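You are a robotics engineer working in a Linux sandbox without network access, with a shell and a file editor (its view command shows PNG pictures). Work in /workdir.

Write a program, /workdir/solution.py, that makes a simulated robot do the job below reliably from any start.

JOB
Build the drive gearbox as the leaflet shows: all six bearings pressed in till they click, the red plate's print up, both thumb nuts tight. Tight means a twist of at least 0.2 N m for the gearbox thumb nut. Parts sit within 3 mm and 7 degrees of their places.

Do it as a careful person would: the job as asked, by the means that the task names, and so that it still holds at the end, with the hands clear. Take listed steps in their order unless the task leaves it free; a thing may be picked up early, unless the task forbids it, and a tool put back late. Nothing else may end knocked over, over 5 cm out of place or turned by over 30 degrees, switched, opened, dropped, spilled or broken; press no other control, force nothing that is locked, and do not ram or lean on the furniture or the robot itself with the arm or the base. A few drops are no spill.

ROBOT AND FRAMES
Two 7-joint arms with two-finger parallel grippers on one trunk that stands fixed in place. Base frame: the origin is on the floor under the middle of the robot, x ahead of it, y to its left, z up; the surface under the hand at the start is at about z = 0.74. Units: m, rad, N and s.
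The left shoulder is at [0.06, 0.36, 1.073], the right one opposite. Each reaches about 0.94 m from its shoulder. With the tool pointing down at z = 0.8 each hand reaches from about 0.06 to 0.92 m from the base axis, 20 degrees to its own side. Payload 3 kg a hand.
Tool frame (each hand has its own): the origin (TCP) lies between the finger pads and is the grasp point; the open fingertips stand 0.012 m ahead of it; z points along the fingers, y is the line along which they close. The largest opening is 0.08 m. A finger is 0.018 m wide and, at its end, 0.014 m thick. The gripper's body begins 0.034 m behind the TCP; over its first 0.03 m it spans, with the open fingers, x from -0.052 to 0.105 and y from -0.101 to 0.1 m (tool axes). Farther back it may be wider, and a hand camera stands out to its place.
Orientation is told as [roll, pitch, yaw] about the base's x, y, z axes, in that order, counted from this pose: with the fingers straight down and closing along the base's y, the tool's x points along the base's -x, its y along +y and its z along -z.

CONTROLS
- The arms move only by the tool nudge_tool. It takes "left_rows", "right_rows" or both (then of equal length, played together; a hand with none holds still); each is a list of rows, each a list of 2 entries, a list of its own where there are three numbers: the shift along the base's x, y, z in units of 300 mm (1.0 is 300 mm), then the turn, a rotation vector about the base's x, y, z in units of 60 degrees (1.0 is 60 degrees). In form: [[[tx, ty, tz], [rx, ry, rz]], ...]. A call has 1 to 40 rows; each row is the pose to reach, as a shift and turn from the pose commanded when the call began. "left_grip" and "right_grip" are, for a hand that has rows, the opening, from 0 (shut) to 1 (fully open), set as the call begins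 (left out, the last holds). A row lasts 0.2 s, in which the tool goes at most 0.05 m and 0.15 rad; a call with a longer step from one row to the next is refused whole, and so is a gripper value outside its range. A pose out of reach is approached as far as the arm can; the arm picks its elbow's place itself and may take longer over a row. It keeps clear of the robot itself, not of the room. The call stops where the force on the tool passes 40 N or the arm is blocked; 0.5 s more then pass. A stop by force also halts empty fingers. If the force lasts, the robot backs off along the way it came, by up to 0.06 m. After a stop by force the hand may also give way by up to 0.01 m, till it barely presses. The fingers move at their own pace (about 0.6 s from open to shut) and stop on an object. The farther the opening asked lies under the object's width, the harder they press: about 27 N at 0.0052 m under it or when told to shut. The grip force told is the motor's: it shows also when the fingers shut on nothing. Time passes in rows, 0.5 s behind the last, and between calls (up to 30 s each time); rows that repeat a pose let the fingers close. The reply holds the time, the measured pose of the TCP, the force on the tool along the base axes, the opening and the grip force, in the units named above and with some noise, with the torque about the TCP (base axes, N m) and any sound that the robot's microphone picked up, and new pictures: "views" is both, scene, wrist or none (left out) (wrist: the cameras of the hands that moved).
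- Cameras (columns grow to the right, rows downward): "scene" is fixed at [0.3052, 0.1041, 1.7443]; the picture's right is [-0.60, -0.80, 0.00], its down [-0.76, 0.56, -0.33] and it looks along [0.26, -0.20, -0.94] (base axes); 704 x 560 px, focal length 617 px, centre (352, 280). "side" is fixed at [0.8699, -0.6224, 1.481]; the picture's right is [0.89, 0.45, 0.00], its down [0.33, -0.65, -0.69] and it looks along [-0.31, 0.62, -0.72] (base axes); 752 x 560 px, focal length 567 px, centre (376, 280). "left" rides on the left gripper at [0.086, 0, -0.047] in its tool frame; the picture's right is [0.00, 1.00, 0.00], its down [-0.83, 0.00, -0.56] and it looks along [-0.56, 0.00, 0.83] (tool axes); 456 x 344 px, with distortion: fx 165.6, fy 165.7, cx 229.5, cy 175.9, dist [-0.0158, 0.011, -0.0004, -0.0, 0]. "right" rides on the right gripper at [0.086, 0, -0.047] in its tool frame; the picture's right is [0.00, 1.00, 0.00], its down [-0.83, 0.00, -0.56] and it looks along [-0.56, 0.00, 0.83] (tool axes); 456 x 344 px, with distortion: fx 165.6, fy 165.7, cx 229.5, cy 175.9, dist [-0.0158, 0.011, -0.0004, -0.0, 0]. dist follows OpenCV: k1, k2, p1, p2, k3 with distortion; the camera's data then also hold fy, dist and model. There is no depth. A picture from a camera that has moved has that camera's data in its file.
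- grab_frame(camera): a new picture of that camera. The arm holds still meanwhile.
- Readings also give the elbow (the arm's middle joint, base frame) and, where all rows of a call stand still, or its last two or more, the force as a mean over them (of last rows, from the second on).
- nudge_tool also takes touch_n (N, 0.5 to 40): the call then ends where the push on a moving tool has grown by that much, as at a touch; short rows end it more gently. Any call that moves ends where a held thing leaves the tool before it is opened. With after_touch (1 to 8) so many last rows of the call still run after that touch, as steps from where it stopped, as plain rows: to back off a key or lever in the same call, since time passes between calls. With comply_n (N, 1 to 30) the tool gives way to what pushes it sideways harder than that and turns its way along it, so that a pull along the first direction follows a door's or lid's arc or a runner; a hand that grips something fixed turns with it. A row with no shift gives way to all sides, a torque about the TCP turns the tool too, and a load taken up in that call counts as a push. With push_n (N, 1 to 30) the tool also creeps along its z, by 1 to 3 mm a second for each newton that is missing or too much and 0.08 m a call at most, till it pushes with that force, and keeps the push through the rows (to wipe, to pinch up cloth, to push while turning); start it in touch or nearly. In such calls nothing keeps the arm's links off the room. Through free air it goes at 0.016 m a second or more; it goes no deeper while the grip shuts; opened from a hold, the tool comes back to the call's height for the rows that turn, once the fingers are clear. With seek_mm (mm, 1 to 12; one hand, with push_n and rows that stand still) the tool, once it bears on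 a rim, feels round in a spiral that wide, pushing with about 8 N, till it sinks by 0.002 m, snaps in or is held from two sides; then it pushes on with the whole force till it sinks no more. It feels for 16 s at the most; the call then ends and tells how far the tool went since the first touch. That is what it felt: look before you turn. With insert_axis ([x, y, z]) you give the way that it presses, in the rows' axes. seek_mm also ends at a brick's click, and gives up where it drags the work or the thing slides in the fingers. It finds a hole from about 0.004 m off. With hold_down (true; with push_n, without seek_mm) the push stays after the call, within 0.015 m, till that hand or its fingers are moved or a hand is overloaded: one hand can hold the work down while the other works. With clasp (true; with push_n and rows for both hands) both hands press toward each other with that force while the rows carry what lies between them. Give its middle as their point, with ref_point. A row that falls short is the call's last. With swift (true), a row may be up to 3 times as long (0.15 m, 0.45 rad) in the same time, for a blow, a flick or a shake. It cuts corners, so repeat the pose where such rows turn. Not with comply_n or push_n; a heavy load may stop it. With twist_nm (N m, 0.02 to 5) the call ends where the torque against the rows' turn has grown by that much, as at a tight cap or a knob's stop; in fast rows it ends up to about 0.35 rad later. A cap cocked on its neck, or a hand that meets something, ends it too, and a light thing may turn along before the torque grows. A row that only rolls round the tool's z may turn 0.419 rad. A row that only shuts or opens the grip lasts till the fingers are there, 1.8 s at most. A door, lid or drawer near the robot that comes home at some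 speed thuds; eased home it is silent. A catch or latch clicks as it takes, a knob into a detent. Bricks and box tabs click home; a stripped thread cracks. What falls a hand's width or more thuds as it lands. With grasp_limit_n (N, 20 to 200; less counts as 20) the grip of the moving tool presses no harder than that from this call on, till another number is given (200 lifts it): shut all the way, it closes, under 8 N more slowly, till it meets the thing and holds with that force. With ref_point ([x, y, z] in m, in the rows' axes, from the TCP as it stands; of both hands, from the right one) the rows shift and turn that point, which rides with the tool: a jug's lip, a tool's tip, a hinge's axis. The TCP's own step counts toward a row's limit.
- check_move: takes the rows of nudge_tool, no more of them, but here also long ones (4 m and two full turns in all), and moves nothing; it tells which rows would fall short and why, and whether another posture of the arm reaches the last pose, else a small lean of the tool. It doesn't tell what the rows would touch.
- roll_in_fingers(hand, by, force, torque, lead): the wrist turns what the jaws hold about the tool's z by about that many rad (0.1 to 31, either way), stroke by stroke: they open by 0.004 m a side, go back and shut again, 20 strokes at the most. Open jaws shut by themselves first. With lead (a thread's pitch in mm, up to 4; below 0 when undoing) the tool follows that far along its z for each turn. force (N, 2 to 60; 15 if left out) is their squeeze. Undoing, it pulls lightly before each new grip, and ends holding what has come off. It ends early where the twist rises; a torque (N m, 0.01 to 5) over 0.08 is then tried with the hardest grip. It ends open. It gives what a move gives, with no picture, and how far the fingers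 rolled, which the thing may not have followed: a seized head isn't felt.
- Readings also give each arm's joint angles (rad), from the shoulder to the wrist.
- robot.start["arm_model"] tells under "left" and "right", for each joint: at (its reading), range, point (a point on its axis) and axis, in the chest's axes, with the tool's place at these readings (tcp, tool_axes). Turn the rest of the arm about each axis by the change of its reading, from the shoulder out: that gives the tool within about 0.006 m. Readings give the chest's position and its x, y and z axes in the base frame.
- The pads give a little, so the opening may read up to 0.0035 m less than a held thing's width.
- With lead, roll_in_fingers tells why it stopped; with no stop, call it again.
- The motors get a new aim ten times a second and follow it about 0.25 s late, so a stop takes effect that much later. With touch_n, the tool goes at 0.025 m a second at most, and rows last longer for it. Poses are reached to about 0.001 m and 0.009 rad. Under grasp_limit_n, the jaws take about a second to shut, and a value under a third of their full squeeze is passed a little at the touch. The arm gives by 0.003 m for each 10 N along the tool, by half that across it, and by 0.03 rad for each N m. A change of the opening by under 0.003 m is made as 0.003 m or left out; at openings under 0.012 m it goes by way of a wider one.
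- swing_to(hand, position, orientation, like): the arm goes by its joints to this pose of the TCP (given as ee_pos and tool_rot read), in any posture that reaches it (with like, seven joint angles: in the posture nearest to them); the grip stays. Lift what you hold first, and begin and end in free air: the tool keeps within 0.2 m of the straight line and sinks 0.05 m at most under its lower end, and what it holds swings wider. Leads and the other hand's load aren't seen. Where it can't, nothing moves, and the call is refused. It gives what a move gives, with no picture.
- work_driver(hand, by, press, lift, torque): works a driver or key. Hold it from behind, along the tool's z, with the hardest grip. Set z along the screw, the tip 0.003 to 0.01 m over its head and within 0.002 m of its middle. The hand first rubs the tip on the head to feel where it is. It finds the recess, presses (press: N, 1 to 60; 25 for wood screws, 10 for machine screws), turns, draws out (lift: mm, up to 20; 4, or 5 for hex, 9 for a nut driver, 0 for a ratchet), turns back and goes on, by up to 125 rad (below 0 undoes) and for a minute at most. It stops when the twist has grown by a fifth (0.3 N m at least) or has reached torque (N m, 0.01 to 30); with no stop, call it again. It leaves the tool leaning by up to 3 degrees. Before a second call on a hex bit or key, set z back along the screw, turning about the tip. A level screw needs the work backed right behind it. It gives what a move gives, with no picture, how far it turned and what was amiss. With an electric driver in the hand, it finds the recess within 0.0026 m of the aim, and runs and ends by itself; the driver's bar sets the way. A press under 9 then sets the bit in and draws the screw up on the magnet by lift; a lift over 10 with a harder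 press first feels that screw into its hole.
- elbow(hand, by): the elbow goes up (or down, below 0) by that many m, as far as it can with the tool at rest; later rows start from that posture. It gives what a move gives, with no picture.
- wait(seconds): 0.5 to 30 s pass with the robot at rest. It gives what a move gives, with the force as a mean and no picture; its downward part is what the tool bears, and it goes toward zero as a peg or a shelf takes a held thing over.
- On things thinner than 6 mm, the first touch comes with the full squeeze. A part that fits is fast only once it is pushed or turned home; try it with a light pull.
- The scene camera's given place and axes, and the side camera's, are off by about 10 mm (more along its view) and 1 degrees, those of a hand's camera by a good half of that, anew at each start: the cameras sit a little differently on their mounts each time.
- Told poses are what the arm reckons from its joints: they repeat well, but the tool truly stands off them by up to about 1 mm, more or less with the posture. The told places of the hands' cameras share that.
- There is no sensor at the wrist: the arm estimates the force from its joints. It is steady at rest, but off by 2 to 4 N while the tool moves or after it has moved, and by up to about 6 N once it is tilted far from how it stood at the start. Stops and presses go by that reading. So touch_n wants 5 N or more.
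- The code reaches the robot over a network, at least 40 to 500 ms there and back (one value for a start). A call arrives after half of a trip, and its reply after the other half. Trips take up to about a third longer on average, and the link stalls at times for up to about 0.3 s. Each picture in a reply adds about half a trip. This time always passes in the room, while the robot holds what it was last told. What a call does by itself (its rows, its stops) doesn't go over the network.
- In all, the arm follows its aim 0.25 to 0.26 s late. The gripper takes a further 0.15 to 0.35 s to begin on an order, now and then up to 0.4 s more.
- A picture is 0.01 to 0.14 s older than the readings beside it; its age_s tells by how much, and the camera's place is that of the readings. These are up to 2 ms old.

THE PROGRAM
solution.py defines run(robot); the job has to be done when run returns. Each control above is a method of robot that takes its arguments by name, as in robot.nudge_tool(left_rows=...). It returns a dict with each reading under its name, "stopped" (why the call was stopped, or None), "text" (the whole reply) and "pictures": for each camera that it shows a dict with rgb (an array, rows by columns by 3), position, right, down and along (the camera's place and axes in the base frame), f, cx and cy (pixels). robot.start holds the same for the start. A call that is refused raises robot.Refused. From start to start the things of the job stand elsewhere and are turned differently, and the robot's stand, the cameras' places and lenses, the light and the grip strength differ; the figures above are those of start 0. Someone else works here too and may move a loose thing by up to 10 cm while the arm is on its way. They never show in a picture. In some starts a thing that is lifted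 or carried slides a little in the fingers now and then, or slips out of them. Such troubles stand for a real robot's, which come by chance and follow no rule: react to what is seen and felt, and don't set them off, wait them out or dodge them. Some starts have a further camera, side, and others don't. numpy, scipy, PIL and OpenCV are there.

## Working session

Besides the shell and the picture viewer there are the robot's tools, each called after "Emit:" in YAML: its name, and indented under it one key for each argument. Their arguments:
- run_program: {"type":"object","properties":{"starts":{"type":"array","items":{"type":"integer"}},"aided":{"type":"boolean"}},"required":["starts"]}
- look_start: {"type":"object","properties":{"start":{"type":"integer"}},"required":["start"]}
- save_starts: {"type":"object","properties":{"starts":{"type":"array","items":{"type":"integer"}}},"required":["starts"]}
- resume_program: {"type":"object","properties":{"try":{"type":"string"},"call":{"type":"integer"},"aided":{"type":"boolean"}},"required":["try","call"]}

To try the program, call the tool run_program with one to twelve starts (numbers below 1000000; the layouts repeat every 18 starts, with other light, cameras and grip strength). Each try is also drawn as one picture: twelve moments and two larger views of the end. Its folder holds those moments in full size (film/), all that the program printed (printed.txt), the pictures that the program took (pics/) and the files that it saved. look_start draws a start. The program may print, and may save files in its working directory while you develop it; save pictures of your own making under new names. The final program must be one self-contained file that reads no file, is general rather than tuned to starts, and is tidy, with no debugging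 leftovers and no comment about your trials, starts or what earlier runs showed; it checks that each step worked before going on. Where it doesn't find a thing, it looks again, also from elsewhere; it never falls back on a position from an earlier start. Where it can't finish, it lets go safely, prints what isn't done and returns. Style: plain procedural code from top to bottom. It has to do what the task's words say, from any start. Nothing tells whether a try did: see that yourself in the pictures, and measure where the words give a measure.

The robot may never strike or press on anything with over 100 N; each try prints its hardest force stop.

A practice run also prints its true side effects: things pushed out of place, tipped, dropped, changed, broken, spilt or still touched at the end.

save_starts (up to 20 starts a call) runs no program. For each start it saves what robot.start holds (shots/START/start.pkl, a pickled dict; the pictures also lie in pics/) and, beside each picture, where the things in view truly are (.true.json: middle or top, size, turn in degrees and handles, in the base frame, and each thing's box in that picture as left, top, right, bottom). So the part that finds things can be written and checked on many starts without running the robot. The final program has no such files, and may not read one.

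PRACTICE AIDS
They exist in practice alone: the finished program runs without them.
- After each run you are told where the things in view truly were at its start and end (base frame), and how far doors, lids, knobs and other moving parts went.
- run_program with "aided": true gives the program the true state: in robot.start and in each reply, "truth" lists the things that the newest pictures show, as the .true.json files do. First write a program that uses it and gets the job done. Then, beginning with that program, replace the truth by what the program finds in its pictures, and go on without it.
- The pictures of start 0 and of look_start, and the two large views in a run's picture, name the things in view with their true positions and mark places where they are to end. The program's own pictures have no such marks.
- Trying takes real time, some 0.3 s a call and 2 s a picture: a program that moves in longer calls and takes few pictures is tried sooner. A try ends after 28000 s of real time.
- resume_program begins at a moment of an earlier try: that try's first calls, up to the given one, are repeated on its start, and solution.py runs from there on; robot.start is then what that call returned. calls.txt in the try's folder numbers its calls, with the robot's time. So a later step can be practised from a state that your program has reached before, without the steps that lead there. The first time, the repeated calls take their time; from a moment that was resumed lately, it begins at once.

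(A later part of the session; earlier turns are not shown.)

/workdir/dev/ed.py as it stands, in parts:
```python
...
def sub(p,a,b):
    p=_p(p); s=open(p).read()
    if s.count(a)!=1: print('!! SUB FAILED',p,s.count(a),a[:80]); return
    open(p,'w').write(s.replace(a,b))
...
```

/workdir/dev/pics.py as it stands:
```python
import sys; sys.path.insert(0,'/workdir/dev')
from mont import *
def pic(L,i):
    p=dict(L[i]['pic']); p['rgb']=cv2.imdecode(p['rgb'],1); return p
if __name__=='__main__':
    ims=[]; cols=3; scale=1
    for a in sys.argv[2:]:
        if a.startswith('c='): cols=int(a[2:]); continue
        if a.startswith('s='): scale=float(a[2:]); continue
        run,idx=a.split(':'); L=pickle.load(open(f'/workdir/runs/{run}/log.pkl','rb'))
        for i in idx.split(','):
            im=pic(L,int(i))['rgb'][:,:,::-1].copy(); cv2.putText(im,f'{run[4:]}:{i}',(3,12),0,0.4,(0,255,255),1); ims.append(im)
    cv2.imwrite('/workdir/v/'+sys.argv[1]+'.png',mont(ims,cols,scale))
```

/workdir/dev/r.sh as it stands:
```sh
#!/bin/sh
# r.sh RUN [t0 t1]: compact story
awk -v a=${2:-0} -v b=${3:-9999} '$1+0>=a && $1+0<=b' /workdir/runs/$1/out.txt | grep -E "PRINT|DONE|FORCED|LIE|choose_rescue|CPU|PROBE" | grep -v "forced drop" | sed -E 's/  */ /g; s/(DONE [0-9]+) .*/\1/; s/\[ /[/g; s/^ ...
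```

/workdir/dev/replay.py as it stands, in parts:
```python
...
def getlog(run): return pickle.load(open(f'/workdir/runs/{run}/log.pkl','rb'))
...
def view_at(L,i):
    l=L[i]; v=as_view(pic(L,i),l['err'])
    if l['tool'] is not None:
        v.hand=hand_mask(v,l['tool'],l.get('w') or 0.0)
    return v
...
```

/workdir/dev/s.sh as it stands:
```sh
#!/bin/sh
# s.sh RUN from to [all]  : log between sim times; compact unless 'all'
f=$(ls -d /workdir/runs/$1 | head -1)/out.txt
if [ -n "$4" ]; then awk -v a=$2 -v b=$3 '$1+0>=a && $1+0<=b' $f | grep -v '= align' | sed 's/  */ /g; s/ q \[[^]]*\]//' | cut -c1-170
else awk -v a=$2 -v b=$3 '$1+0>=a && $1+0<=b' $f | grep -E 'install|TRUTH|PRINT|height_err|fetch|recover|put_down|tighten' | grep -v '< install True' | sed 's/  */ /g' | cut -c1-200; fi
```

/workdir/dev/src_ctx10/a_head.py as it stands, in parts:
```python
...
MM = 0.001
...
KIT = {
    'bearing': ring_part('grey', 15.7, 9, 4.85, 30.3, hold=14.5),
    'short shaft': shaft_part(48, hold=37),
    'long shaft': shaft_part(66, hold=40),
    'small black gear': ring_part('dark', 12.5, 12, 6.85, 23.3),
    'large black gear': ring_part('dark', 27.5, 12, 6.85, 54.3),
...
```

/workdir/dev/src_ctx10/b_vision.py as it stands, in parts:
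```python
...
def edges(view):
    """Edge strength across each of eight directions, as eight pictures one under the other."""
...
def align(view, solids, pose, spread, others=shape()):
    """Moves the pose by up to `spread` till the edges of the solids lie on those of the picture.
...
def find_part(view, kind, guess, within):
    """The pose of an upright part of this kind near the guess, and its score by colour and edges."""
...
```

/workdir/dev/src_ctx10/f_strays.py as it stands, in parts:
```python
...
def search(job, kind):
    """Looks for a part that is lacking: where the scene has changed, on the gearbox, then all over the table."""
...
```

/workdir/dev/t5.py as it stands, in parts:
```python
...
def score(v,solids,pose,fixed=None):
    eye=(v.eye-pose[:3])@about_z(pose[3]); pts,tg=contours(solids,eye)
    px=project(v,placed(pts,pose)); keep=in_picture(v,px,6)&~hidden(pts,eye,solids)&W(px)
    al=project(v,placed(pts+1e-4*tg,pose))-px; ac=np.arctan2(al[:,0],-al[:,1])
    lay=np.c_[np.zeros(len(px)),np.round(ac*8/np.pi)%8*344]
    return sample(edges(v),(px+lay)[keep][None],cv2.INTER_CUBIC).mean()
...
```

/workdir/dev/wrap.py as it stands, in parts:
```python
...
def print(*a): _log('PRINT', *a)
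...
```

```bash
cd /workdir; cat src/b_vision.py; python dev/pics.py a 032_start229:42,43 c=2 s=2
```

```text
# ---------------------------------------------------------------- seeing

def as_view(picture, error=np.zeros(6)):
    """A picture with its camera's pose, corrected by a shift and a turn in the camera's axes."""
    u, _, vt = np.linalg.svd(np.array([picture['right'], picture['down'], picture['along']], float).T)
    axes = u @ vt
    return SimpleNamespace(picture=picture, eye=np.array(picture['position']) + axes @ error[:3],
                           axes=axes @ Rotation.from_rotvec(error[3:]).as_matrix(), tones=None, edges=None,
                           hand=np.zeros(picture['rgb'].shape[:2], np.uint8))


def project(view, points):
    picture = view.picture
    local = (np.asarray(points) - view.eye) @ view.axes
    depth = np.maximum(local[..., 2], MM)
    x, y = local[..., 0] / depth, local[..., 1] / depth
    k1, k2, p1, p2, k3 = picture.get('dist', (0, 0, 0, 0, 0))
    r2 = np.minimum(x * x + y * y, 4)
    radial = 1 + r2 * (k1 + r2 * (k2 + r2 * k3))
    x, y = (x * radial + 2 * p1 * x * y + p2 * (r2 + 2 * x * x),
            y * radial + 2 * p2 * x * y + p1 * (r2 + 2 * y * y))
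    return np.stack([picture['f'] * x + picture['cx'], picture.get('fy', picture['f']) * y + picture['cy']], -1)


def in_picture(view, pixels, margin=2):
    rows, columns = view.picture['rgb'].shape[:2]
    return np.all((pixels >= margin) & (pixels <= [columns - 1 - margin, rows - 1 - margin]), axis=-1)


def sample(image, pixels, method=cv2.INTER_LINEAR):
    return cv2.remap(image, pixels.astype(np.float32), None, method, borderMode=cv2.BORDER_REPLICATE)


def ramp(value, start, end):
    return np.clip((value - start) / (end - start), 0, 1)


def tones(view):
    """Log brightness, blueness and greenness of each pixel, less those of the table's wood."""
    if view.tones is None:
        log = np.log(cv2.GaussianBlur(view.picture['rgb'].astype(np.float32), (0, 0), 0.7) + 8)
        red, green, blue = log[..., 0], log[..., 1], log[..., 2]
        image = np.dstack([log.mean(axis=2), blue - red, green - (red + blue) / 2])
        some = image[::3, ::3].reshape(-1, 3)
        wood = np.array([0, -0.62, 0.1])
        for spread in (0.3, 0.15, 0.1):
            near = np.hypot(some[:, 1] - wood[1], 3 * (some[:, 2] - wood[2])) < spread
            wood = np.median(some[near], axis=0) if near.any() else wood
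        view.tones = (image - wood).astype(np.float32)
    return view.tones


def colour_maps(some_tones, seen):
    """How much each pixel is of each colour of the kit."""
    bright, blue, green = np.moveaxis(some_tones, 2, 0)
    wood = seen & (abs(blue) < 0.1) & (abs(green) < 0.05)
    bright = bright - (np.median(bright[wood]) if wood.mean() > 0.1 else 0)
    maps = {'green': ramp(green, 0.15, 0.3) * ramp(blue, 0, 0.2),
            'red': ramp(green, -0.16, -0.28) * ramp(blue, -0.05, -0.2),
            'bronze': ramp(blue, -0.08, -0.2) * ramp(green, 0.04, 0.1)}
    maps['blue'] = ramp(blue, 0.58, 0.8) * (1 - maps['green'])
    coloured = np.max(list(maps.values()), axis=0)
    maps['grey'] = ramp(blue, 0.08, 0.3) * (1 - coloured)
    maps['dark'] = np.maximum(maps['grey'] * ramp(bright, -0.1, -0.35), ramp(bright, -0.7, -1.0) * (1 - coloured))
    maps['light'] = maps['grey'] * ramp(bright, -0.6, -0.3)
    maps['thing'] = np.max([coloured, maps['grey'], maps['dark']], axis=0)
    maps = {name: (image * seen).astype(np.float32) for name, image in maps.items()}
    return dict(maps, bright=bright.astype(np.float32), warmth=-blue, seen=seen)


def top_view(view, middle, half, z, step):
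    """The level plane at height z round `middle`, as maps of each colour; rows run along x."""
    x, y = (middle[k] + step * np.arange(-round(half[k] / step), round(half[k] / step) + 1) for k in (0, 1))
    pixels = project(view, np.stack(np.broadcast_arrays(x[:, None], y[None, :], z), -1))
    return dict(colour_maps(sample(tones(view), pixels), in_picture(view, pixels)), x=x, y=y)


def mean_over(image, mask):
    return cv2.filter2D(image, -1, (mask / mask.sum()).astype(np.float32), borderType=cv2.BORDER_REPLICATE)


def match_part(view, kind, middle, half, foot, step=MM):
    """How well an upright part of this kind fits at each place within `half` of `middle`."""
    part = KIT[kind]
    top = foot + part.height
    circles = []
    for row in part.shape[part.shape[:, 6] > part.shape[:, 5]]:
        for z in np.linspace(row[5], row[6], 8):
            scale = (view.eye[2] - top) / (view.eye[2] - foot - z)
            circles.append([*((np.array(middle[:2]) - view.eye[:2]) * (scale - 1)), row[4] * scale])
    circles = np.array(circles)
    margin = int((np.abs(circles[:, :2]).max() + part.radius + 6 * MM) / step) + 1
    x, y = np.mgrid[-margin:margin + 1, -margin:margin + 1] * step
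    radius = np.hypot(x, y)
    off_body = np.min([np.hypot(x - c[0], y - c[1]) - c[2] for c in circles], axis=0)
    maps = top_view(view, middle, [half + margin * step] * 2, top, step)
    if 'shaft' in kind:
        shoulder = circles[15]
        off_shoulder = np.hypot(x - shoulder[0], y - shoulder[1]) - shoulder[2]
        off_journal = np.min([np.hypot(x - c[0], y - c[1]) - c[2] for c in circles[16:]], axis=0)
        around = (off_body > 1.5 * MM) & (np.minimum(off_shoulder, off_journal) < 5 * MM)
        score = (0.6 * mean_over(maps['grey'], radius < 4 * MM)
                 + 0.4 * mean_over(maps['grey'], (off_shoulder < 0) & (off_journal > 0))
                 - mean_over(maps['thing'], around))
    else:
        face = (radius > part.bore + 0.5 * MM) & (radius < part.radius - MM)
        score = (mean_over(maps[part.colour], face)
                 - mean_over(maps['thing'], (off_body > 2 * MM) & (off_body < 5 * MM)))
        score -= 0.3 * (1 - mean_over(maps[part.colour], face & (radius > part.radius - 3 * MM)))
        if part.colour in ('grey', 'dark'):
            rings = (abs(radius - 7 * MM) < MM) | (abs(radius - 13.7 * MM) < MM)
            seal = mean_over(maps['bright'], rings) - mean_over(maps['bright'], abs(radius - 10.4 * MM) < MM)
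            score *= ramp(seal, -0.05, 0.15) if kind == 'bearing' else 1
    inner = slice(margin, -margin)
    return score[inner, inner], maps['x'][inner], maps['y'][inner]


def edges(view):
    """Edge strength across each of eight directions, as eight pictures one under the other."""
    if view.edges is None:
        rgb = cv2.GaussianBlur(view.picture['rgb'].astype(np.float32), (0, 0), 0.6) + 8
        colour = cv2.GaussianBlur(rgb, (0, 0), 1.5)
        colour /= np.linalg.norm(colour, axis=2, keepdims=True)
        level = cv2.GaussianBlur(np.linalg.norm(rgb, axis=2), (0, 0), 6)[..., None]
        slopes = []
        for dx, dy in ((1, 0), (0, 1)):
            slope = cv2.Sobel(rgb, -1, dx, dy, scale=1 / 8) / level
            slopes.append(3 * slope - 2 * colour * np.sum(slope * colour, axis=2, keepdims=True))
        xx, xy, yy = (np.sum(slopes[i] * slopes[j], axis=2) for i, j in ((0, 0), (0, 1), (1, 1)))
        layers = []
        for angle in np.arange(8) * np.pi / 8:
            c, s = float(np.cos(angle)), float(np.sin(angle))
            strength = np.sqrt(np.maximum(c * c * xx + 2 * c * s * xy + s * s * yy, 0))
            layers.append(strength / (strength + 0.12))
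        view.edges = np.vstack(layers)
    return view.edges


def align(view, solids, pose, spread, others=shape()):
    """Moves the pose by up to `spread` till the edges of the solids lie on those of the picture.

    `others` are solids in the same frame that only hide. Returns the pose and how much stronger
    the edges are on the contours than just beside them.
    """
    pose, spread = np.array(pose, float), np.array(spread, float)
    rows = view.picture['rgb'].shape[0]
    free = np.flatnonzero(spread)
    for coarse in (True, False):
        eye = (view.eye - pose[:3]) @ about_z(pose[3])
        points, tangents = contours(solids, eye)
        pixels = project(view, placed(points, pose))
        keep = in_picture(view, pixels, 6) & ~hidden(points, eye, np.vstack([solids, others]))
        keep &= sample(view.hand, pixels[None])[0] == 0
        if keep.sum() < 12:
            return pose, 0.0
        points, tangents, pixels = points[keep], tangents[keep], pixels[keep]
        along = project(view, placed(points + 1e-4 * tangents, pose)) - pixels
        across = np.arctan2(along[:, 0], -along[:, 1])
        layer = np.c_[np.zeros(len(points)), np.round(across * 8 / np.pi) % 8 * rows]
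        rates = np.array([(project(view, placed(points, pose + 1e-5 * np.eye(4)[k])) - pixels) / 1e-5 for k in free])
        pixel_step = 1 / np.percentile(np.linalg.norm(rates, axis=2), 90, axis=1)
        move = np.zeros(len(free))
        for step, counts in ([(1.0, np.minimum(np.ceil(spread[free] / pixel_step), 14))] if coarse else
                             [(size, [2] * len(free)) for size in (0.6, 0.25, 0.1)]):
            ranges = [np.arange(-n, n + 1) * step * size for n, size in zip(counts, pixel_step)]
            tries = move + np.stack(np.meshgrid(*ranges), -1).reshape(-1, len(free))
            method = cv2.INTER_LINEAR if coarse else cv2.INTER_CUBIC
            scores = [sample(edges(view), np.clip(pixels + np.tensordot(some, rates, 1), 0, [1e4, rows - 1]) + layer,
                             method).mean(axis=1) for some in np.array_split(tries, 1 + len(tries) // 2000)]
            move = tries[np.concatenate(scores).argmax()]
        pose[free] += move
    offsets = np.array([0, -3, 3])[:, None, None] * np.c_[np.cos(across), np.sin(across)]
    on, *beside = sample(edges(view), pixels + np.tensordot(move, rates, 1) + offsets + layer).mean(axis=1)
    return pose, float(on - np.mean(beside))


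def find_part(view, kind, guess, within):
    """The pose of an upright part of this kind near the guess, and its score by colour and edges."""
    score, x, y = match_part(view, kind, guess, within, guess[2])
    i, j = np.unravel_index(score.argmax(), score.shape)
    # A glint spoils a gear's colour, but not its edges.
    glint = 'gear' in kind and score[i, j] < 0.55
    start, spread = (guess[:2], 6 * MM) if glint else ((x[i], y[j]), 1.5 * MM)
    pose, contrast = align(view, KIT[kind].shape, [*start, guess[2], 0], [spread, spread, 0, 0])
    return pose, 9 * contrast if glint else float(score[i, j]) + 2 * contrast


def match_outline(image, step, outline, holes=False, margin=0):
    """The cell and the angle at which an outline best covers a map's high values, and its score."""
    reach = int((np.hypot(*outline[2:4]) + outline[4] + 11 * MM) / step) + 1
    x, y = np.mgrid[-reach:reach + 1, -reach:reach + 1] * step
    matches = []
    for angle in np.radians(np.arange(0, 180, 3)):
        u, v = x * np.cos(angle) + y * np.sin(angle), y * np.cos(angle) - x * np.sin(angle)
        off = outside(outline, u + outline[0], v)
        face = (off < -2 * MM) & ~(holes & (abs(u) < 60 * MM) & (abs(v) < 16 * MM))
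        score = mean_over(image, face) - mean_over(image, (off > 4 * MM) & (off < 11 * MM))
        score = score[margin:len(score) - margin, margin:score.shape[1] - margin]
        matches.append((np.add(np.unravel_index(score.argmax(), score.shape), margin), angle, float(score.max())))
    return max(matches, key=lambda match: match[2])


def find_slab(view, kind, guess, within, colours=()):
    """The pose of the base or the plate near the guess, and its score."""
    slab, step = KIT[kind], 2.5 * MM
    outline, margin = slab.shape[0], int(0.115 / step)
    maps = top_view(view, guess, [within + margin * step] * 2, guess[2] + slab.height, step)
    image = np.max([maps[colour] for colour in (slab.colour, *colours)], axis=0)
    (i, j), yaw, score = match_outline(image, step, outline, True, margin)
    middle = [maps['x'][i], maps['y'][j], guess[2]]
    fits = [align(view, slab.shape, [*placed([-outline[0], 0, 0], [*middle, turn]), turn],
                  [7 * MM, 7 * MM, 0, 0.06]) for turn in (yaw, yaw - np.pi)]
    return max(fits, key=lambda fit: fit[1])[0], score
```

View /workdir/v/a.png

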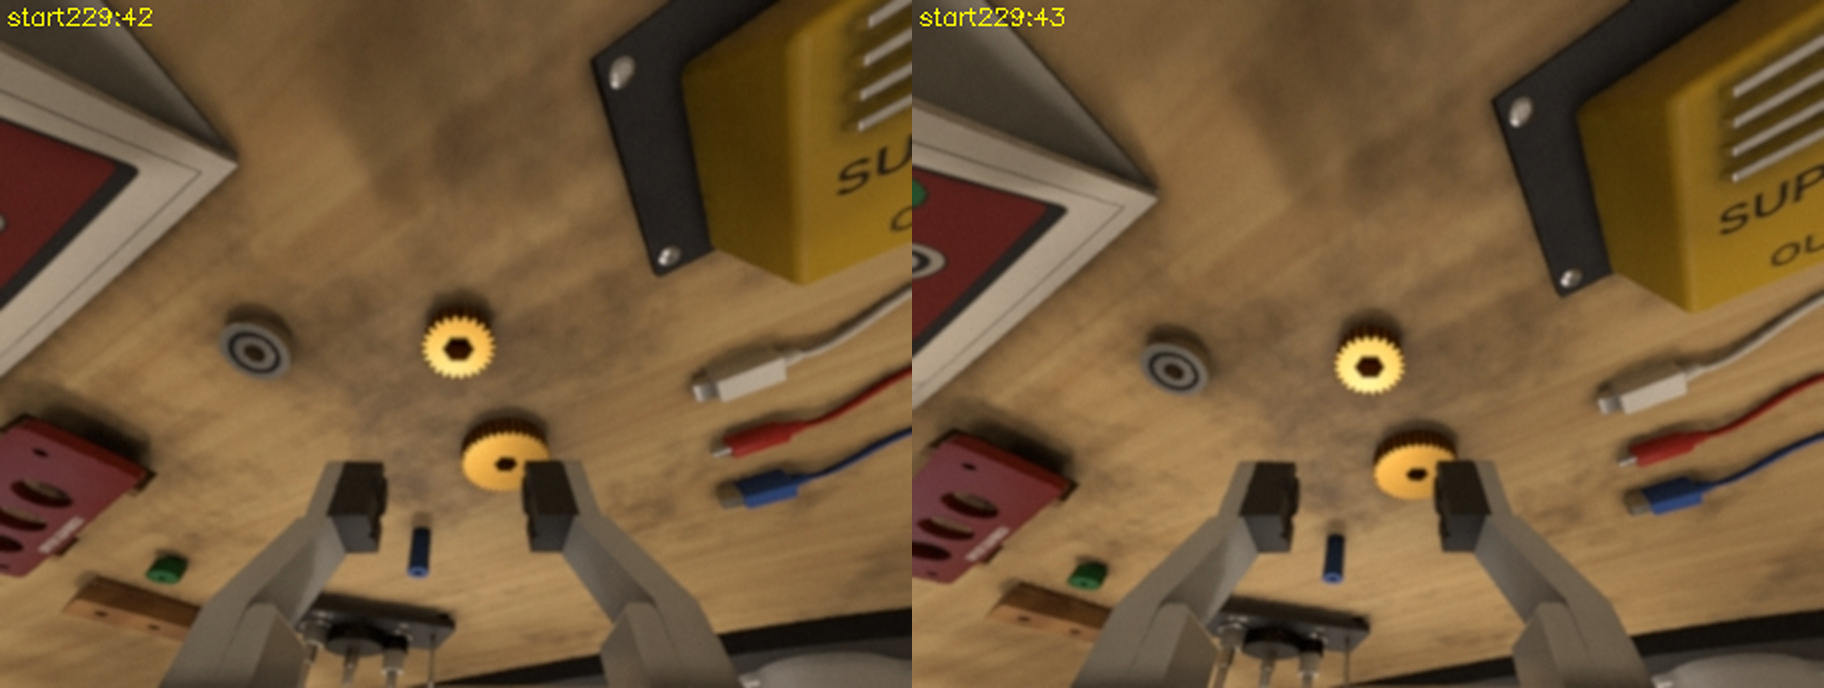

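```bash
cd /workdir; cat dev/replay.py | head -40; cat dev/ed.py; python - <<'EOF'
exec(open('/workdir/dev/ed.py').read())
sub(B,'''    # A glint spoils a gear's colour, but not its edges.
    glint = 'gear' in kind and score[i, j] < 0.55
    start, spread = (guess[:2], 6 * MM) if glint else ((x[i], y[j]), 1.5 * MM)
    pose, contrast = align(view, KIT[kind].shape, [*start, guess[2], 0], [spread, spread, 0, 0])
    return pose, 9 * contrast if glint else float(score[i, j]) + 2 * contrast
''','''    pose, contrast = align(view, KIT[kind].shape, [x[i], y[j], guess[2], 0], [1.5 * MM, 1.5 * MM, 0, 0])
    if 'gear' in kind:   # a glint spoils a gear's colour, but not its edges
        other, sharper = align(view, KIT[kind].shape, [*guess[:3], 0], [7 * MM, 7 * MM, 0, 0])
        if sharper > contrast + 0.02 or score[i, j] < 0.55:
            return (other, 9 * sharper) if sharper > contrast else (pose, 9 * contrast)
    return pose, float(score[i, j]) + 2 * contrast
''')
EOF
```

```text
# rebuild a job from a dev log at picture index i (for offline tests)
import sys,os; sys.path.insert(0,'/workdir/dev')
from pics import *
exec(''.join(open(f).read() for f in sorted(glob.glob('/workdir/src/*.py'))))
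np.set_printoptions(precision=1,suppress=True,linewidth=200)
def getlog(run): return pickle.load(open(f'/workdir/runs/{run}/log.pkl','rb'))
def job_at(L,i):
    l=L[i]; errs={}
    for m in L[:i+1]:
        if m['err'] is not None: errs[m['cam']]=m['err']
    sc=[k for k in range(i+1) if L[k]['cam']=='scene'][-1]
    job=SimpleNamespace(busy=l['cam'] if l['cam']!='scene' else None,held=None,base=l['base'],base_known=True,parts=[],misses=[],lost={},setbacks=0,random=np.random.default_rng(0),done=list(LEAFLET[:l['done']]),calibrated=['left','right'],errors=errs,aim={h:np.zeros(6) for h in SIDES},touched=[],stand=np.zeros((0,3)),scenes=[pic(L,0),pic(L,sc)])
    return job
def view_at(L,i):
    l=L[i]; v=as_view(pic(L,i),l['err'])
    if l['tool'] is not None:
        v.hand=hand_mask(v,l['tool'],l.get('w') or 0.0)
    return v
def draw(v,solids,pose,others=shape(),sc=4,half=45,centre=None):
    eye=(v.eye-pose[:3])@about_z(pose[3]); pts,_=contours(solids,eye); pts=pts[~hidden(pts,eye,np.vstack([solids,others]))]
    px=project(v,placed(pts,pose)); c=np.round(px.mean(0) if centre is None else centre).astype(int)
    im=cv2.copyMakeBorder(v.picture['rgb'],300,300,300,300,0)[c[1]+300-half:c[1]+300+half,c[0]+300-half:c[0]+300+half]
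    im=cv2.resize(im,None,fx=sc,fy=sc,interpolation=cv2.INTER_CUBIC)[...,::-1].copy()
    for p in (px-c+half+.5)*sc-.5: cv2.circle(im,(int(round(p[0])),int(round(p[1]))),0,(0,255,255),-1)
    return im
B,C,D,E_,F,G,A=['/workdir/src/'+n for n in ('b_vision.py','c_motion.py','d_survey.py','e_plan.py','f_handle.py','g_run.py','a_head.py')]
def _p(p): return p if p[0]=='/' else '/workdir/'+p
def sub(p,a,b):
    p=_p(p); s=open(p).read()
    if s.count(a)!=1: print('!! SUB FAILED',p,s.count(a),a[:80]); return
    open(p,'w').write(s.replace(a,b))
def repl(p,a,b,new):
    """replace from the start of text a up to (not including) text b; b=None: to the end"""
    p=_p(p); s=open(p).read()
    if s.count(a)!=1 or (b and b not in s[s.index(a)+1:]): print('!! REPL FAILED',p,s.count(a),a[:80]); return
    i=s.index(a); j=s.index(b,i+1) if b else len(s); open(p,'w').write(s[:i]+new+s[j:])
```

```bash
cd /workdir; cat > dev/t46.py <<'EOF'
import sys,re; sys.path.insert(0,'/workdir/dev')
from replay import *
rows=[]
for d in sorted(glob.glob('/workdir/runs/0[23][028]_start*')):
    run=os.path.basename(d)
    if not os.path.exists(d+'/out.txt') or run[:3] not in ('028','030','032'): continue
    L=None; idx=None; n=0
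    for line in open(d+'/out.txt'):
        m=re.search(r'# picture (\d+)',line)
        if m: idx=int(m[1])
        m=re.search(r'= find_part (\w+ \w+ gear) \[([^]]*)\] 0.012 -> \(\[([^]]*)\] ([-\d.e]+)',line)
        if m:
            n+=1
            if n>9: break
            L=L or getlog(run); g=np.array(m[2].split(),float)/1000; old=np.array(m[3].split(),float)/1000
            p,s=find_part(view_at(L,idx),m[1],g,0.012)
            dd=np.hypot(*(p-old)[:2])*1e3; rows.append((m[1],dd,s,float(m[4]),np.hypot(*(p-g)[:2])*1e3))
            if dd>0.4 or s<0.9 or abs(s-float(m[4]))>0.1: print(run,idx,m[1],'moved %.1f'%dd,'score %.2f was %s'%(s,m[4]),'from guess %.1f'%rows[-1][4])
print(len(rows))
EOF
python dev/t46.py
```

```text
030_start230 33 large black gear moved 0.4 score 1.56 was 1.534 from guess 0.2
030_start234 28 small black gear moved 6.4 score 2.81 was 0.8594 from guess 3.6
032_start229 40 small bronze gear moved 10.3 score 2.37 was 0.8744 from guess 1.2
032_start229 42 small bronze gear moved 10.3 score 2.41 was 0.8857 from guess 0.1
032_start229 44 small bronze gear moved 10.5 score 2.51 was 0.8467 from guess 0.2
032_start229 46 small bronze gear moved 10.4 score 2.46 was 0.8517 from guess 0.3
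032_start238 39 small bronze gear moved 9.8 score 2.75 was 0.7519 from guess 1.6
032_start238 41 small bronze gear moved 9.8 score 2.74 was 0.7428 from guess 0.3
032_start238 43 small bronze gear moved 10.0 score 2.75 was 0.7431 from guess 0.3
032_start238 45 small bronze gear moved 10.1 score 2.75 was 0.7793 from guess 0.2
032_start245 41 large bronze gear moved 7.5 score 0.20 was 0.1833 from guess 9.7
138
```

```bash
cd /workdir; python - <<'EOF'
import glob,re,collections,numpy as np,os
S=collections.defaultdict(list)
for d in sorted(glob.glob('runs/0[23]*_start*')):
    run=os.path.basename(d)
    if run[:3] not in ('028','030','031','032') or not os.path.exists(d+'/out.txt'): continue
    lines=open(d+'/out.txt').read().split('\n'); inlook=False
    for k,line in enumerate(lines):
        if '> look_at' in line: inlook=True; want=re.search(r'look_at ([a-z ]+)/',line)[1]
        if '< look_at' in line or 'PRINT' in line: inlook=False
        m=re.search(r'# picture (\d+)',line)
        if m: idx=int(m[1])
        m=re.search(r'= find_(?:part|slab) ([a-z ]+) \[([^]]*)\] [\d.]+ -> \(\[([^]]*)\] ([-\d.e]+)',line)
        if m and inlook and m[1]==want and 'gear' not in want:
            g=np.array(m[2].split(),float); p=np.array(m[3].split(),float)
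            S[want].append((float(m[4]),round(float(np.hypot(*(g-p)[:2])),1),run,idx))
for k,v in S.items():
    v.sort(); print(k,len(v),'median %.2f'%v[len(v)//2][0],'low:',v[:5]); print('    far:',sorted(v,key=lambda r:-r[1])[:4])
EOF
```

```text
bearing 180 median 1.29 low: [(0.801, 0.4, '028_start225', 63), (0.8484, 3.0, '032_start289', 66), (0.927, 0.7, '032_start242', 52), (0.9689, 2.1, '028_start225', 22), (1.145, 0.5, '030_start230', 57)]
    far: [(1.237, 6.7, '030_start237', 84), (1.276, 4.5, '032_start239', 55), (1.299, 4.5, '032_start244', 57), (1.236, 4.0, '028_start224', 55)]
short shaft 80 median 1.08 low: [(0.697, 2.6, '028_start222', 16), (0.7539, 2.0, '030_start230', 16), (0.7586, 3.8, '032_start240', 25), (0.7702, 0.4, '028_start222', 26), (0.8277, 0.4, '032_start244', 25)]
    far: [(1.035, 3.9, '032_start238', 24), (0.7586, 3.8, '032_start240', 25), (1.005, 3.8, '032_start240', 23), (0.8901, 3.6, '030_start230', 27)]
long shaft 51 median 1.09 low: [(0.9037, 4.2, '032_start246', 27), (0.9054, 1.5, '032_start241', 17), (0.9304, 0.8, '030_start227', 29), (0.9557, 3.2, '030_start231', 18), (0.9589, 4.1, '031_start233', 18)]
    far: [(0.9037, 4.2, '032_start246', 27), (1.131, 4.2, '032_start238', 17), (0.9589, 4.1, '031_start233', 18), (1.005, 4.1, '030_start237', 44)]
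spacer 68 median 1.47 low: [(1.0, 1.4, '031_start253', 26), (1.328, 1.6, '030_start232', 34), (1.336, 1.1, '028_start225', 37), (1.349, 1.2, '032_start240', 36), (1.378, 0.8, '028_start223', 34)]
    far: [(1.506, 4.3, '030_start237', 66), (1.468, 4.1, '028_start224', 37), (1.569, 3.5, '032_start245', 36), (1.379, 3.3, '028_start221', 42)]
standoff 64 median 1.64 low: [(-0.2806, 14.8, '030_start226', 46), (-0.2803, 17.1, '032_start244', 46), (-0.2527, 16.6, '028_start225', 43), (1.36, 2.3, '032_start239', 46), (1.367, 3.3, '028_start221', 53)]
    far: [(-0.2803, 17.1, '032_start244', 46), (-0.2527, 16.6, '028_start225', 43), (-0.2806, 14.8, '030_start226', 46), (1.735, 6.2, '032_start238', 59)]
plate 40 median 0.93 low: [(0.9042, 0.6, '028_start223', 48), (0.9121, 0.2, '030_start232', 59), (0.9194, 2.2, '032_start241', 49), (0.9231, 2.6, '030_start228', 56), (0.9266, 2.0, '032_start246', 47)]
    far: [(0.9348, 4.2, '032_start289', 58), (0.9295, 4.1, '032_start244', 54), (0.9273, 3.8, '028_start221', 55), (0.946, 3.5, '032_start238', 62)]
nut 52 median 1.71 low: [(1.446, 2.0, '032_start244', 63), (1.561, 0.8, '030_start226', 64), (1.58, 1.3, '032_start245', 62), (1.582, 2.2, '032_start245', 64), (1.599, 0.8, '030_start230', 65)]
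    far: [(1.764, 3.5, '032_start240', 78), (1.709, 3.0, '032_start246', 57), (1.662, 2.8, '032_start244', 65), (1.722, 2.7, '030_start234', 57)]
```

```bash
cd /workdir; dev/s.sh 032_start240 825 900 all | cut -c1-190; dev/s.sh 032_start242 868 890 all | cut -c1-190
```

```text
 825.5 . r 2 [458.8 -77.3 829.8] [ -2. 4. 2838.] F [-0.3 1.4 0.5] T-0.22 w30.6 g32 
 826.5 . r 7 {'touch_n': 7} [459.4 -77.3 825.5] [ -2. 2. 2838.] F [-2.1 1. 1.1] T-0.20 w30.6 g33 ['stopped in row 6 (']
 828.5 . r 1 [459.3 -77.3 827.3] [ -2. 4. 2836.] F [-1.9 0.7 -0.3] T-0.21 w30.6 g33 
 829.4 . r 2 [458. -77.4 827.3] [ -2. 4. 2838.] F [0.5 0.9 0.1] T-0.15 w30.6 g34 
 830.4 . r 5 {'touch_n': 7} [458. -77.2 825.6] [ -2. 4. 2838.] F [0.3 0.3 2. ] T-0.21 w30.6 g33 ['stopped in row 4 (']
 832.0 . r 1 [458.2 -77.2 827.6] [ -2. 4. 2836.] F [0.3 1. 0.4] T-0.20 w30.6 g33 
 832.8 . r 2 [459.7 -77.2 827.5] [ -2. 2. 2838.] F [-0.5 1.2 0.9] T-0.15 w30.6 g33 
 833.9 . r 1 [459.7 -77.2 827.6] [ -2. 4. 2838.] F [-0.3 1.3 0.8] T-0.15 w30.6 g33 
 834.8 . r 1 [459.6 -78.7 827.5] [ -2. 3. 2847.] F [ 0.7 0.4 -0.4] T-0.04 w30.6 g33 
 835.7 . r 1 [459.6 -78.6 827.5] [ -2. 3. 2847.] F [ 0.8 0.5 -0.6] T-0.04 w30.6 g33 
 836.6 . r 5 {'touch_n': 7} [458.8 -77.8 825.9] [ -2. 3. 2847.] F [ 0.6 -0.1 -0.2] T-0.01 w30.6 g33 ['stopped in row 3 (']
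 837.9 . r 1 [459.7 -78.3 827.3] [ -2. 2. 2845.] F [ 1.2 -0.6 -1.1] T-0.07 w30.6 g33 
 838.8 . r 2 [457.9 -78. 827.6] [ -2. 2. 2838.] F [ 0.7 0.2 -0.5] T-0.13 w30.6 g33 
 839.9 . r 5 {'touch_n': 7} [458. -77.7 825.6] [ -2. 2. 2838.] F [1.2 1.4 0.7] T-0.11 w30.6 g33 ['stopped in row 4 (']
 841.4 . r 1 [458.4 -78. 827.5] [ -2. 2. 2836.] F [0.7 1.6 0.3] T-0.18 w30.6 g33 
 842.3 . r 2 [459.4 -76.4 827.4] [ -2. 2. 2838.] F [0.6 0.7 0.2] T-0.20 w30.6 g33 
 843.3 . r 5 {'touch_n': 7} [459.9 -76.4 820.6] [ -2. 2. 2838.] F [1. 1. 1.6] T-0.04 w30.6 g33 
 845.0 < enter True
 845.0 > slide_home bearing@OUT
 845.0 . r 13 {'touch_n': 7} [459.7 -76.3 803.5] [ -2. 2. 2838.] F [ 1.2 -0.2 6.4] T0.00 w30.6 g33 
 848.3 < slide_home True
 848.3 > let_go
 848.3 . r 4 [459.7 -76.3 803.5] [ -2. 2. 2838.] F [1.4 0.8 2.6] T-0.01 w39.5 g0 
 849.8 . r 2 [459.8 -76.3 816.5] [ -2. 2. 2838.] F [0.7 1.9 0. ] T-0.12 w39.5 g0 
 850.9 > finish bearing@OUT
 850.9 > press_bearing bearing@OUT
 850.9 . r 1 [460.5 -77.2 816.6] [ -2. 2. 2838.] F [-0.6 1.8 0. ] T-0.18 w39.5 g0 
 851.7 . r 2 [459.8 -77.9 816.7] [ -2. 2. 2838.] F [-0.4 1.8 -0.2] T-0.20 w13.7 g0 
 853.4 . r 2 [459.8 -77.9 813.7] [ -2. 2. 2838.] F [0.4 1.5 0.4] T-0.16 w13.7 g0 
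 854.5 . r 8 {'touch_n': 7} [460.7 -77.2 810.5] [ -2. 0. 2838.] F [-0.1 0.5 1. ] T-0.09 w13.7 g0 ['stopped in row 6 (']
 856.4 . r 6 {'touch_n': 7} [460.5 -77.5 810.5] [ -2. 0. 2838.] F [-0.4 0.6 0.4] T0.00 w13.7 g0 ['stopped in row 4 (']
 857.8 . r 2 [459.8 -77.9 815.5] [ -2. 2. 2838.] F [ 0. 0.7 -0.1] T-0.13 w13.7 g0 
 858.9 PRINT Step 18: the bearing at OUT did not click.
 858.9 > recover
 858.9 . r 3 [460. -77.6 860.1] [ -2. 2. 2838.] F [ 0.1 2.5 -1.3] T0.03 w13.7 g0 
 860.1 > search bearing
 860.1 . r 4 [459.5 -77.4 979.8] [ -4. 4. 2838.] F [-1.3 1.5 0.2] T-0.13 w13.7 g0 
 861.6 > swing right [ 300. -530. 1000. 0. 0. 0.]
 861.6 . r 0 [ 300. -530.1 1000.1] [ 0. -7. -5.] F [1.1 1.7 2.1] T-0.11 w13.7 g0 
 864.9 # picture 56 scene call 505
 864.9 = new_places bearing -> ()
 864.9 > look_for bearing [500.3 -79.4 739.7] 0.12
 864.9 . r 12 [500.3 -78.6 865.1] [ 2. 7. -427.] F [2.4 1.1 0.7] T-0.04 w0.0 g26 
 868.6 . r 1 [500.2 -78.7 865.1] [ 2. 7. -427.] F [2.7 2. 0.1] T-0.06 w0.0 g26 
 869.5 # picture 57 right call 508
 869.5 . r 10 [500.4 -79.2 864.8] [ 0. 5. 775.] F [ 0.5 1.8 -1.4] T-0.01 w0.0 g25 
 873.0 . r 1 [500.4 -79.1 864.8] [ 0. 5. 771.] F [ 0.6 1.8 -1.4] T-0.02 w0.0 g26 
 873.9 # picture 58 right call 511
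 873.9 . r 10 [500.3 -79.2 864.7] [ -2. 11. 1976.] F [1.9 2. 2.6] T0.07 w0.0 g26 
 877.3 . r 1 [500.3 -79.2 864.7] [ -2. 11. 1974.] F [1.8 2.1 2.8] T0.07 w0.0 g26 
 878.2 # picture 59 right call 514
 878.2 . r 10 [500.2 -78.9 864.6] [ -1. 11. -3114.] F [0.8 2.4 0.5] T-0.14 w0.0 g26 
 881.4 . r 1 [500.2 -78.9 864.6] [ 0. 11. -3115.] F [0.8 2.4 0.5] T-0.14 w0.0 g25 
 882.3 # picture 60 right call 517
 882.3 LIE bearing [459.4 -77.2 793.7] tilt 1 head -71 score 0.77 []
 882.3 . r 2 [459.8 -76.7 868.3] [ -1. 11. -3059.] F [2.1 2.4 1.1] T0.24 w0.0 g26 
 887.3 . r 1 [459.2 -77.3 868.3] [ -1. 11. -3061.] F [1.9 2.2 0.8] T0.24 w0.0 g25 
 888.2 # picture 61 right call 520
 888.2 . r 10 [459.5 -77.8 868.7] [ 0. 7. 2023.] F [0. 1.2 0.2] T-0.05 w0.0 g26 
 891.5 . r 1 [459.4 -77.6 868.8] [ 0. 7. 2024.] F [0. 1.2 0.3] T-0.05 w0.0 g26 
 892.4 # picture 62 right call 523
 892.4 . r 10 [459.4 -76.9 868.7] [ 2. 9. 818.] F [ 2. 0.3 -1. ] T0.14 w0.0 g25 
 895.7 . r 1 [459.5 -76.9 868.8] [ 2. 7. 820.] F [ 2.1 0.3 -1. ] T0.13 w0.0 g25 
 896.6 # picture 63 right call 526
 896.6 . r 10 [459.3 -77. 869.2] [ -4. 9. -377.] F [0.9 1.4 1.4] T-0.08 w0.0 g26 
 899.9 . r 1 [459.3 -77.1 869.2] [ -3. 9. -375.] F [0.9 1.3 1.4] T-0.08 w0.0 g26 
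 868.2 . r 2 [538.4 31.7 827.3] [ 0. -2. -908.] F [-1.7 -1.6 -0.5] T0.04 w30.4 g35 
 869.4 . r 1 [537.1 31.2 827.5] [ 2. -2. -908.] F [-1.2 -2.9 -0.5] T0.04 w30.4 g35 
 870.3 . r 1 [538. 31.5 827.8] [ 0. -2. -916.] F [-1.5 -1.3 -0.1] T0.05 w30.4 g35 
 871.3 . r 5 {'touch_n': 7} [537.7 31.3 820.6] [ 0. -2. -916.] F [-1.7 -1.2 -0.7] T0.08 w30.4 g35 
 873.1 < enter True
 873.1 > slide_home bearing@OUT
 873.1 . r 13 {'touch_n': 7} [537.7 31.7 803.4] [ 4. -2. -916.] F [-1.1 -3.7 2.2] T0.03 w30.6 g35 
 876.4 < slide_home True
 876.4 > let_go
 876.4 . r 4 [537.7 31.8 803.3] [ 4. -2. -916.] F [-0.7 -2.4 -0.9] T0.04 w39.3 g0 
 878.0 . r 2 [538. 31.5 816.9] [ 4. -2. -916.] F [-1.2 -2.5 -1.4] T-0.01 w39.3 g0 
 879.2 > finish bearing@OUT
 879.2 > press_bearing bearing@OUT
 879.2 . r 1 [537.3 30.8 816.6] [ 4. -2. -916.] F [-1.5 -1.3 -1. ] T-0.01 w39.3 g0 
 880.1 . r 2 [537.4 30.8 816.7] [ 4. -2. -916.] F [-1.5 -1.2 -1.1] T-0.01 w14.4 g0 
 881.7 . r 2 [536.6 31.1 813.1] [ 4. -2. -916.] F [-0.1 -1.6 -0.6] T0.04 w14.4 g0 
 882.9 . r 8 {'touch_n': 7} [537.2 31.4 811.2] [ 4. 0. -916.] F [-0.7 -2.1 -0.1] T0.02 w14.4 g0 ['stopped in row 6 (']
 884.8 . r 6 {'touch_n': 7} [537.3 31.4 811.2] [ 7. 0. -916.] F [-1.3 -3.3 -0.2] T0.04 w14.4 g0 ['stopped in row 4 (']
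 886.3 . r 2 [537.2 30.8 815.8] [ -2. -3. -916.] F [-1.5 -1.7 -1.2] T0.02 w14.4 g0 
 887.5 PRINT Step 18: the bearing at OUT did not click.
 887.5 > recover
 887.5 . r 3 [536.7 30.6 860. ] [ 0. -3. -916.] F [-2.1 -2.4 -1.7] T-0.15 w14.4 g0 
 888.8 > search bearing
 888.8 . r 4 [536.5 30.3 979.5] [ -2. -3. -916.] F [-1.2 -1.9 -1.9] T-0.01 w14.4 g0 
```

```bash
cd /workdir; dev/s.sh 032_start240 900 1000 all | grep -v picture | cut -c1-150 | head -70; for s in 240 242 289; do echo == $s; dev/r.sh 032_start$s 780 1200; done
```

```text
 900.8 LIE bearing [458.8 -77.1 794.1] tilt 4 head -9 score 0.77 []
 900.8 < look_for (0.7674 [458.8 -77.1 794.1] arr)
 900.8 > look_for bearing [ 797.4 -246.7 740. ] 0.045
 900.8 . r 9 [ 797.3 -246.4 835.8] [ 0. 7. -841.] F [-0.1 0.8 1.6] T0.02 w0.0 g26 
 905.8 . r 1 [ 797.3 -246.4 835.6] [ 0. 7. -841.] F [-0.5 0.2 1.7] T0.03 w0.0 g26 
 906.7 . r 10 [ 797.3 -246.5 830.2] [ 3. 4. 356.] F [0.2 1. 1.4] T0.05 w0.0 g26 
 909.7 . r 1 [ 797.4 -246.5 830.1] [ 3. 4. 354.] F [0.1 1. 1.3] T0.05 w0.0 g26 
 910.6 . r 13 [ 797.4 -246.5 856.4] [ 2. 5. 1559.] F [0.7 2.3 0.5] T0.09 w0.0 g25 
 914.2 . r 1 [ 797.4 -246.5 856.4] [ 2. 5. 1559.] F [0.6 2.4 0.8] T0.10 w0.0 g26 
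 915.1 . r 12 [ 797. -246.7 850.8] [ 2. 7. 2754.] F [-1.1 0.9 0.5] T0.10 w0.0 g26 
 918.5 . r 1 [ 797.1 -246.7 850.8] [ 2. 5. 2754.] F [-1.1 1.1 0.5] T0.10 w0.0 g26 
 919.3 LIE bearing [ 847.2 -283.6 746.7] tilt 8 head 97 score 0.42 []
 919.3 < look_for (0.4179 [ 847.2 -283.6 746.7] arr)
 919.3 > retrieve bearing [458.8 -77.1 794.1] arr
 919.3 > rescue bearing [458.8 -77.1 794.1] arr
 919.3 = choose_rescue bearing [458.8 -77.1 794.1] -> right[458.8 -77.1 806.1 97.8 0. 0. ] final -0.07 c0.5
 919.3 . r 20 [459.2 -77.3 849.8] [ 0. 3. 103.] F [2.1 0.8 0.9] T-0.05 w39.0 g0 
 926.4 . r 2 [458.8 -76.7 821.1] [ 0. 3. 105.] F [0.3 2.8 1.2] T0.03 w39.0 g0 
 927.5 . r 9 {'touch_n': 7} [458.8 -76.9 809.3] [ 0. 3. 105.] F [0.3 3.3 1.8] T0.15 w39.0 g0 
 930.0 . r 2 [458.7 -76.9 809.3] [ 0. 3. 105.] F [0.2 3.2 1.8] T0.15 w39.0 g0 
 931.1 . r 3 [458.8 -77.1 805.7] [ 0. 3. 105.] F [2. 2.5 1.6] T0.11 w39.0 g0 
 932.4 . r 2 [458.8 -77.1 805.7] [ 0. 3. 105.] F [2.3 2.5 1.6] T0.11 w30.2 g33 
 933.9 > put_down -0.07367
 933.9 . r 5 [458.7 -76.8 840. ] [ 0. 4. 107.] F [ 1.1 1. -0.2] T-0.17 w30.2 g33 
 935.6 = free_place -0.07367 -> [ 360. -160. 756.3 188. -73.7 0. ]
 935.6 . r 11 [ 359.6 -160.2 778.1] [ 0. -63. 190.] F [0. 4.3 0.5] T0.02 w30.2 g33 
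 939.1 . r 17 {'touch_n': 7} [ 360.2 -159.7 756.8] [ 0. -63. 190.] F [1. 1.9 1.1] T-0.06 w30.2 g33 ['stopped in row 17 ']
 943.3 > let_go
 943.3 . r 4 [ 360.2 -159.7 756.8] [ 0. -63. 190.] F [1.1 1.9 1. ] T-0.06 w39.1 g0 
 945.2 . r 2 [ 360. -160. 768.] [ 0. -63. 190.] F [ 0.7 1. -0.8] T0.07 w39.1 g0 
 946.3 < put_down [ 360.2 -159.7 740. 2066.5]
 946.3 . r 6 [ 359.7 -160.2 860.4] [ 0. -63. 190.] F [ 0.9 1. -0.3] T-0.17 w39.1 g0 
 948.1 > search bearing
 948.1 . r 4 [ 360.4 -160.1 980.5] [ 2. -66. 189.] F [-1.3 1.8 -0.2] T-0.08 w39.1 g0 
 949.6 > swing right [ 300. -530. 1000. 0. 0. 0.]
 949.6 . r 0 [ 300.3 -530.5 1000.1] [ 0. 2. -1.] F [2.1 1.7 0. ] T-0.02 w39.1 g0 
 951.8 = new_places bearing -> ([ 363.1 -159.1 752. ])
 951.8 > look_for bearing [ 363.1 -159.1 752. ] 0.035
 951.8 . r 17 [ 362.3 -158.2 829.9] [ -2. -2. -415.] F [-1.3 1.1 0.6] T-0.16 w0.0 g24 
 956.6 . r 1 [ 363. -158.1 830. ] [ -4. -3. -415.] F [-1.7 1.1 0.8] T-0.12 w0.0 g25 
 957.5 . r 10 [ 363. -158.5 830.1] [ 0. -3. 787.] F [ 0.3 2.2 -0.2] T-0.06 w0.0 g24 
 960.5 . r 1 [ 363.1 -158.5 830. ] [ 0. -2. 787.] F [ 0.4 2.2 -0.2] T-0.07 w0.0 g25 
 961.4 . r 10 [ 363.3 -158.3 830.3] [ 0. 2. 1991.] F [ 0.7 1.7 -0.4] T-0.09 w0.0 g25 
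 964.3 . r 1 [ 363.3 -158.4 830.3] [ 0. 2. 1990.] F [ 0.6 1.8 -0.4] T-0.09 w0.0 g25 
 965.2 . r 10 [ 362.9 -158.2 830.5] [ -2. 1. -3100.] F [0.9 1. 0. ] T-0.08 w0.0 g24 
 968.1 . r 1 [ 363. -158.3 830.4] [ -2. 1. -3101.] F [1.1 1.1 0.2] T-0.08 w0.0 g25 
 969.0 LIE bearing [ 361.3 -160.1 744.5] tilt 0 head 1 score 1.01 []
 969.0 < look_for (1.012 [ 361.3 -160.1 744.5] arr)
 969.0 > retrieve bearing [ 361.3 -160.1 744.5] arr
 969.0 > install bearing@OUT
 969.0 = choose bearing@OUT -> (bearing/right[ 361.3 -160.1 754.5 3252.5 0. 0. ] c0.3 3.1)
 969.0 > look_at bearing/right[ 361.3 -160.1 754.5 3252.5 0. 0. ] c0.3
 969.0 . r 2 [ 361. -160.1 830.3] [ -2. 2. -3030.] F [-0.1 2.9 0.6] T-0.07 w40.1 g0 
 973.2 . r 1 [ 361. -160.1 830.3] [ -2. 2. -3030.] F [0. 2.7 0.6] T-0.07 w40.1 g0 
 974.1 = find_part bearing [ 361.3 -160.1 740. 0. ] 0.012 -> ([ 361.3 -160. 740. 0. ] 1.301)
 974.1 < look_at True
 974.1 > take bearing/right[ 361.3 -160.1 754.5 3252.5 0. 0. ] c0.3
 974.1 . r 5 [ 360.4 -159.2 768.6] [ -2. 2. -3030.] F [ 1.9 2.1 -0.4] T0.18 w40.1 g0 
 976.1 . r 4 [ 361. -159.5 757.1] [ -2. 2. -3030.] F [-1.4 3.2 0.9] T0.20 w40.1 g0 
 977.6 . r 2 [ 360.7 -159.8 754.6] [ -2. 2. -3030.] F [-0.5 2.7 2.3] T0.17 w40.1 g0 
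 978.7 . r 2 [ 360.7 -159.7 754.5] [ -2. 2. -3030.] F [-0.4 2.6 2.3] T0.16 w30.6 g33 
 980.0 offset [ -0.6 0. -14.5 -3253.2] 0.0306
 980.0 . r 9 [ 456.8 -139.6 831.6] [ 0. -5. 3103.] F [-0.3 2.1 2.3] T0.04 w30.6 g33 
 982.6 > aim_at bearing@OUT
 982.6 . r 1 [ 456.7 -139.6 831.6] [ 0. -5. 3103.] F [-0.3 2.1 2.3] T0.04 w30.6 g33 
 983.4 < aim_at [ 458.6 -77.3 812. 3103.5]
 983.4 > enter bearing@OUT [ 458.6 -77.3 812. 3103.5] 3.1
 983.4 . r 4 [457.7 -76.5 838.5] [ 0. -5. 3103.] F [ 0.5 1.6 -1.6] T-0.03 w30.6 g34 
 985.9 . r 6 {'touch_n': 7} [458. -76.7 830.7] [ 0. -3. 3103.] F [0.8 1.9 0.3] T-0.05 w30.6 g33 
 987.8 . r 2 [457.9 -76.8 830.8] [ 0. -5. 3103.] F [0.6 1.9 0.3] T-0.05 w30.6 g33 
== 240
799 DONE 17
858 PRINT Step 18: the bearing at OUT did not click.
882 LIE bearing [459.4 -77.2 793.7] tilt 1 score 0.77 []
900 LIE bearing [458.8 -77.1 794.1] tilt 4 score 0.77 []
919 LIE bearing [847.2 -283.6 746.7] tilt 8 score 0.42 []
919 = rescue -> right[458.8 -77.1 806.1 97.8 0. 0. ] final -0.07 c0.5
969 LIE bearing [361.3 -160.1 744.5] tilt 0 score 1.01 []
1007.5 DONE 18
== 242
795 DONE 16
837 DONE 17
887 PRINT Step 18: the bearing at OUT did not click.
913 LIE bearing [537.5 32.2 794.3] tilt 1 score 0.80 []
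933 LIE bearing [537.7 32.5 793.9] tilt 2 score 0.77 []
951 LIE bearing [789. -261.9 745.4] tilt 10 score 0.26 []
951 = rescue -> right[537.7 32.5 805.9 -546.5 0. 0. ] final 0.01 c0.6
1005.5 LIE bearing [659.9 79.6 745. ] tilt 2 score 0.96 []
1058.0 DONE 18
== 289
786 DONE 13
821 DONE 14
888 DONE 15
927 DONE 16
965 DONE 17
1002.6 PRINT Step 18: the bearing at OUT did not click.
1026.1 LIE bearing [692.4 75.8 791.5] tilt 160 score 0.73 []
1043.4 LIE bearing [691.6 75.3 792. ] tilt 161 score 0.76 []
1060.1 LIE bearing [691.6 76.3 789.5] tilt 1 score 1.10 []
1076.7 LIE bearing [691.8 75. 791.5] tilt 161 score 0.75 []
1097.5 DONE 18
```

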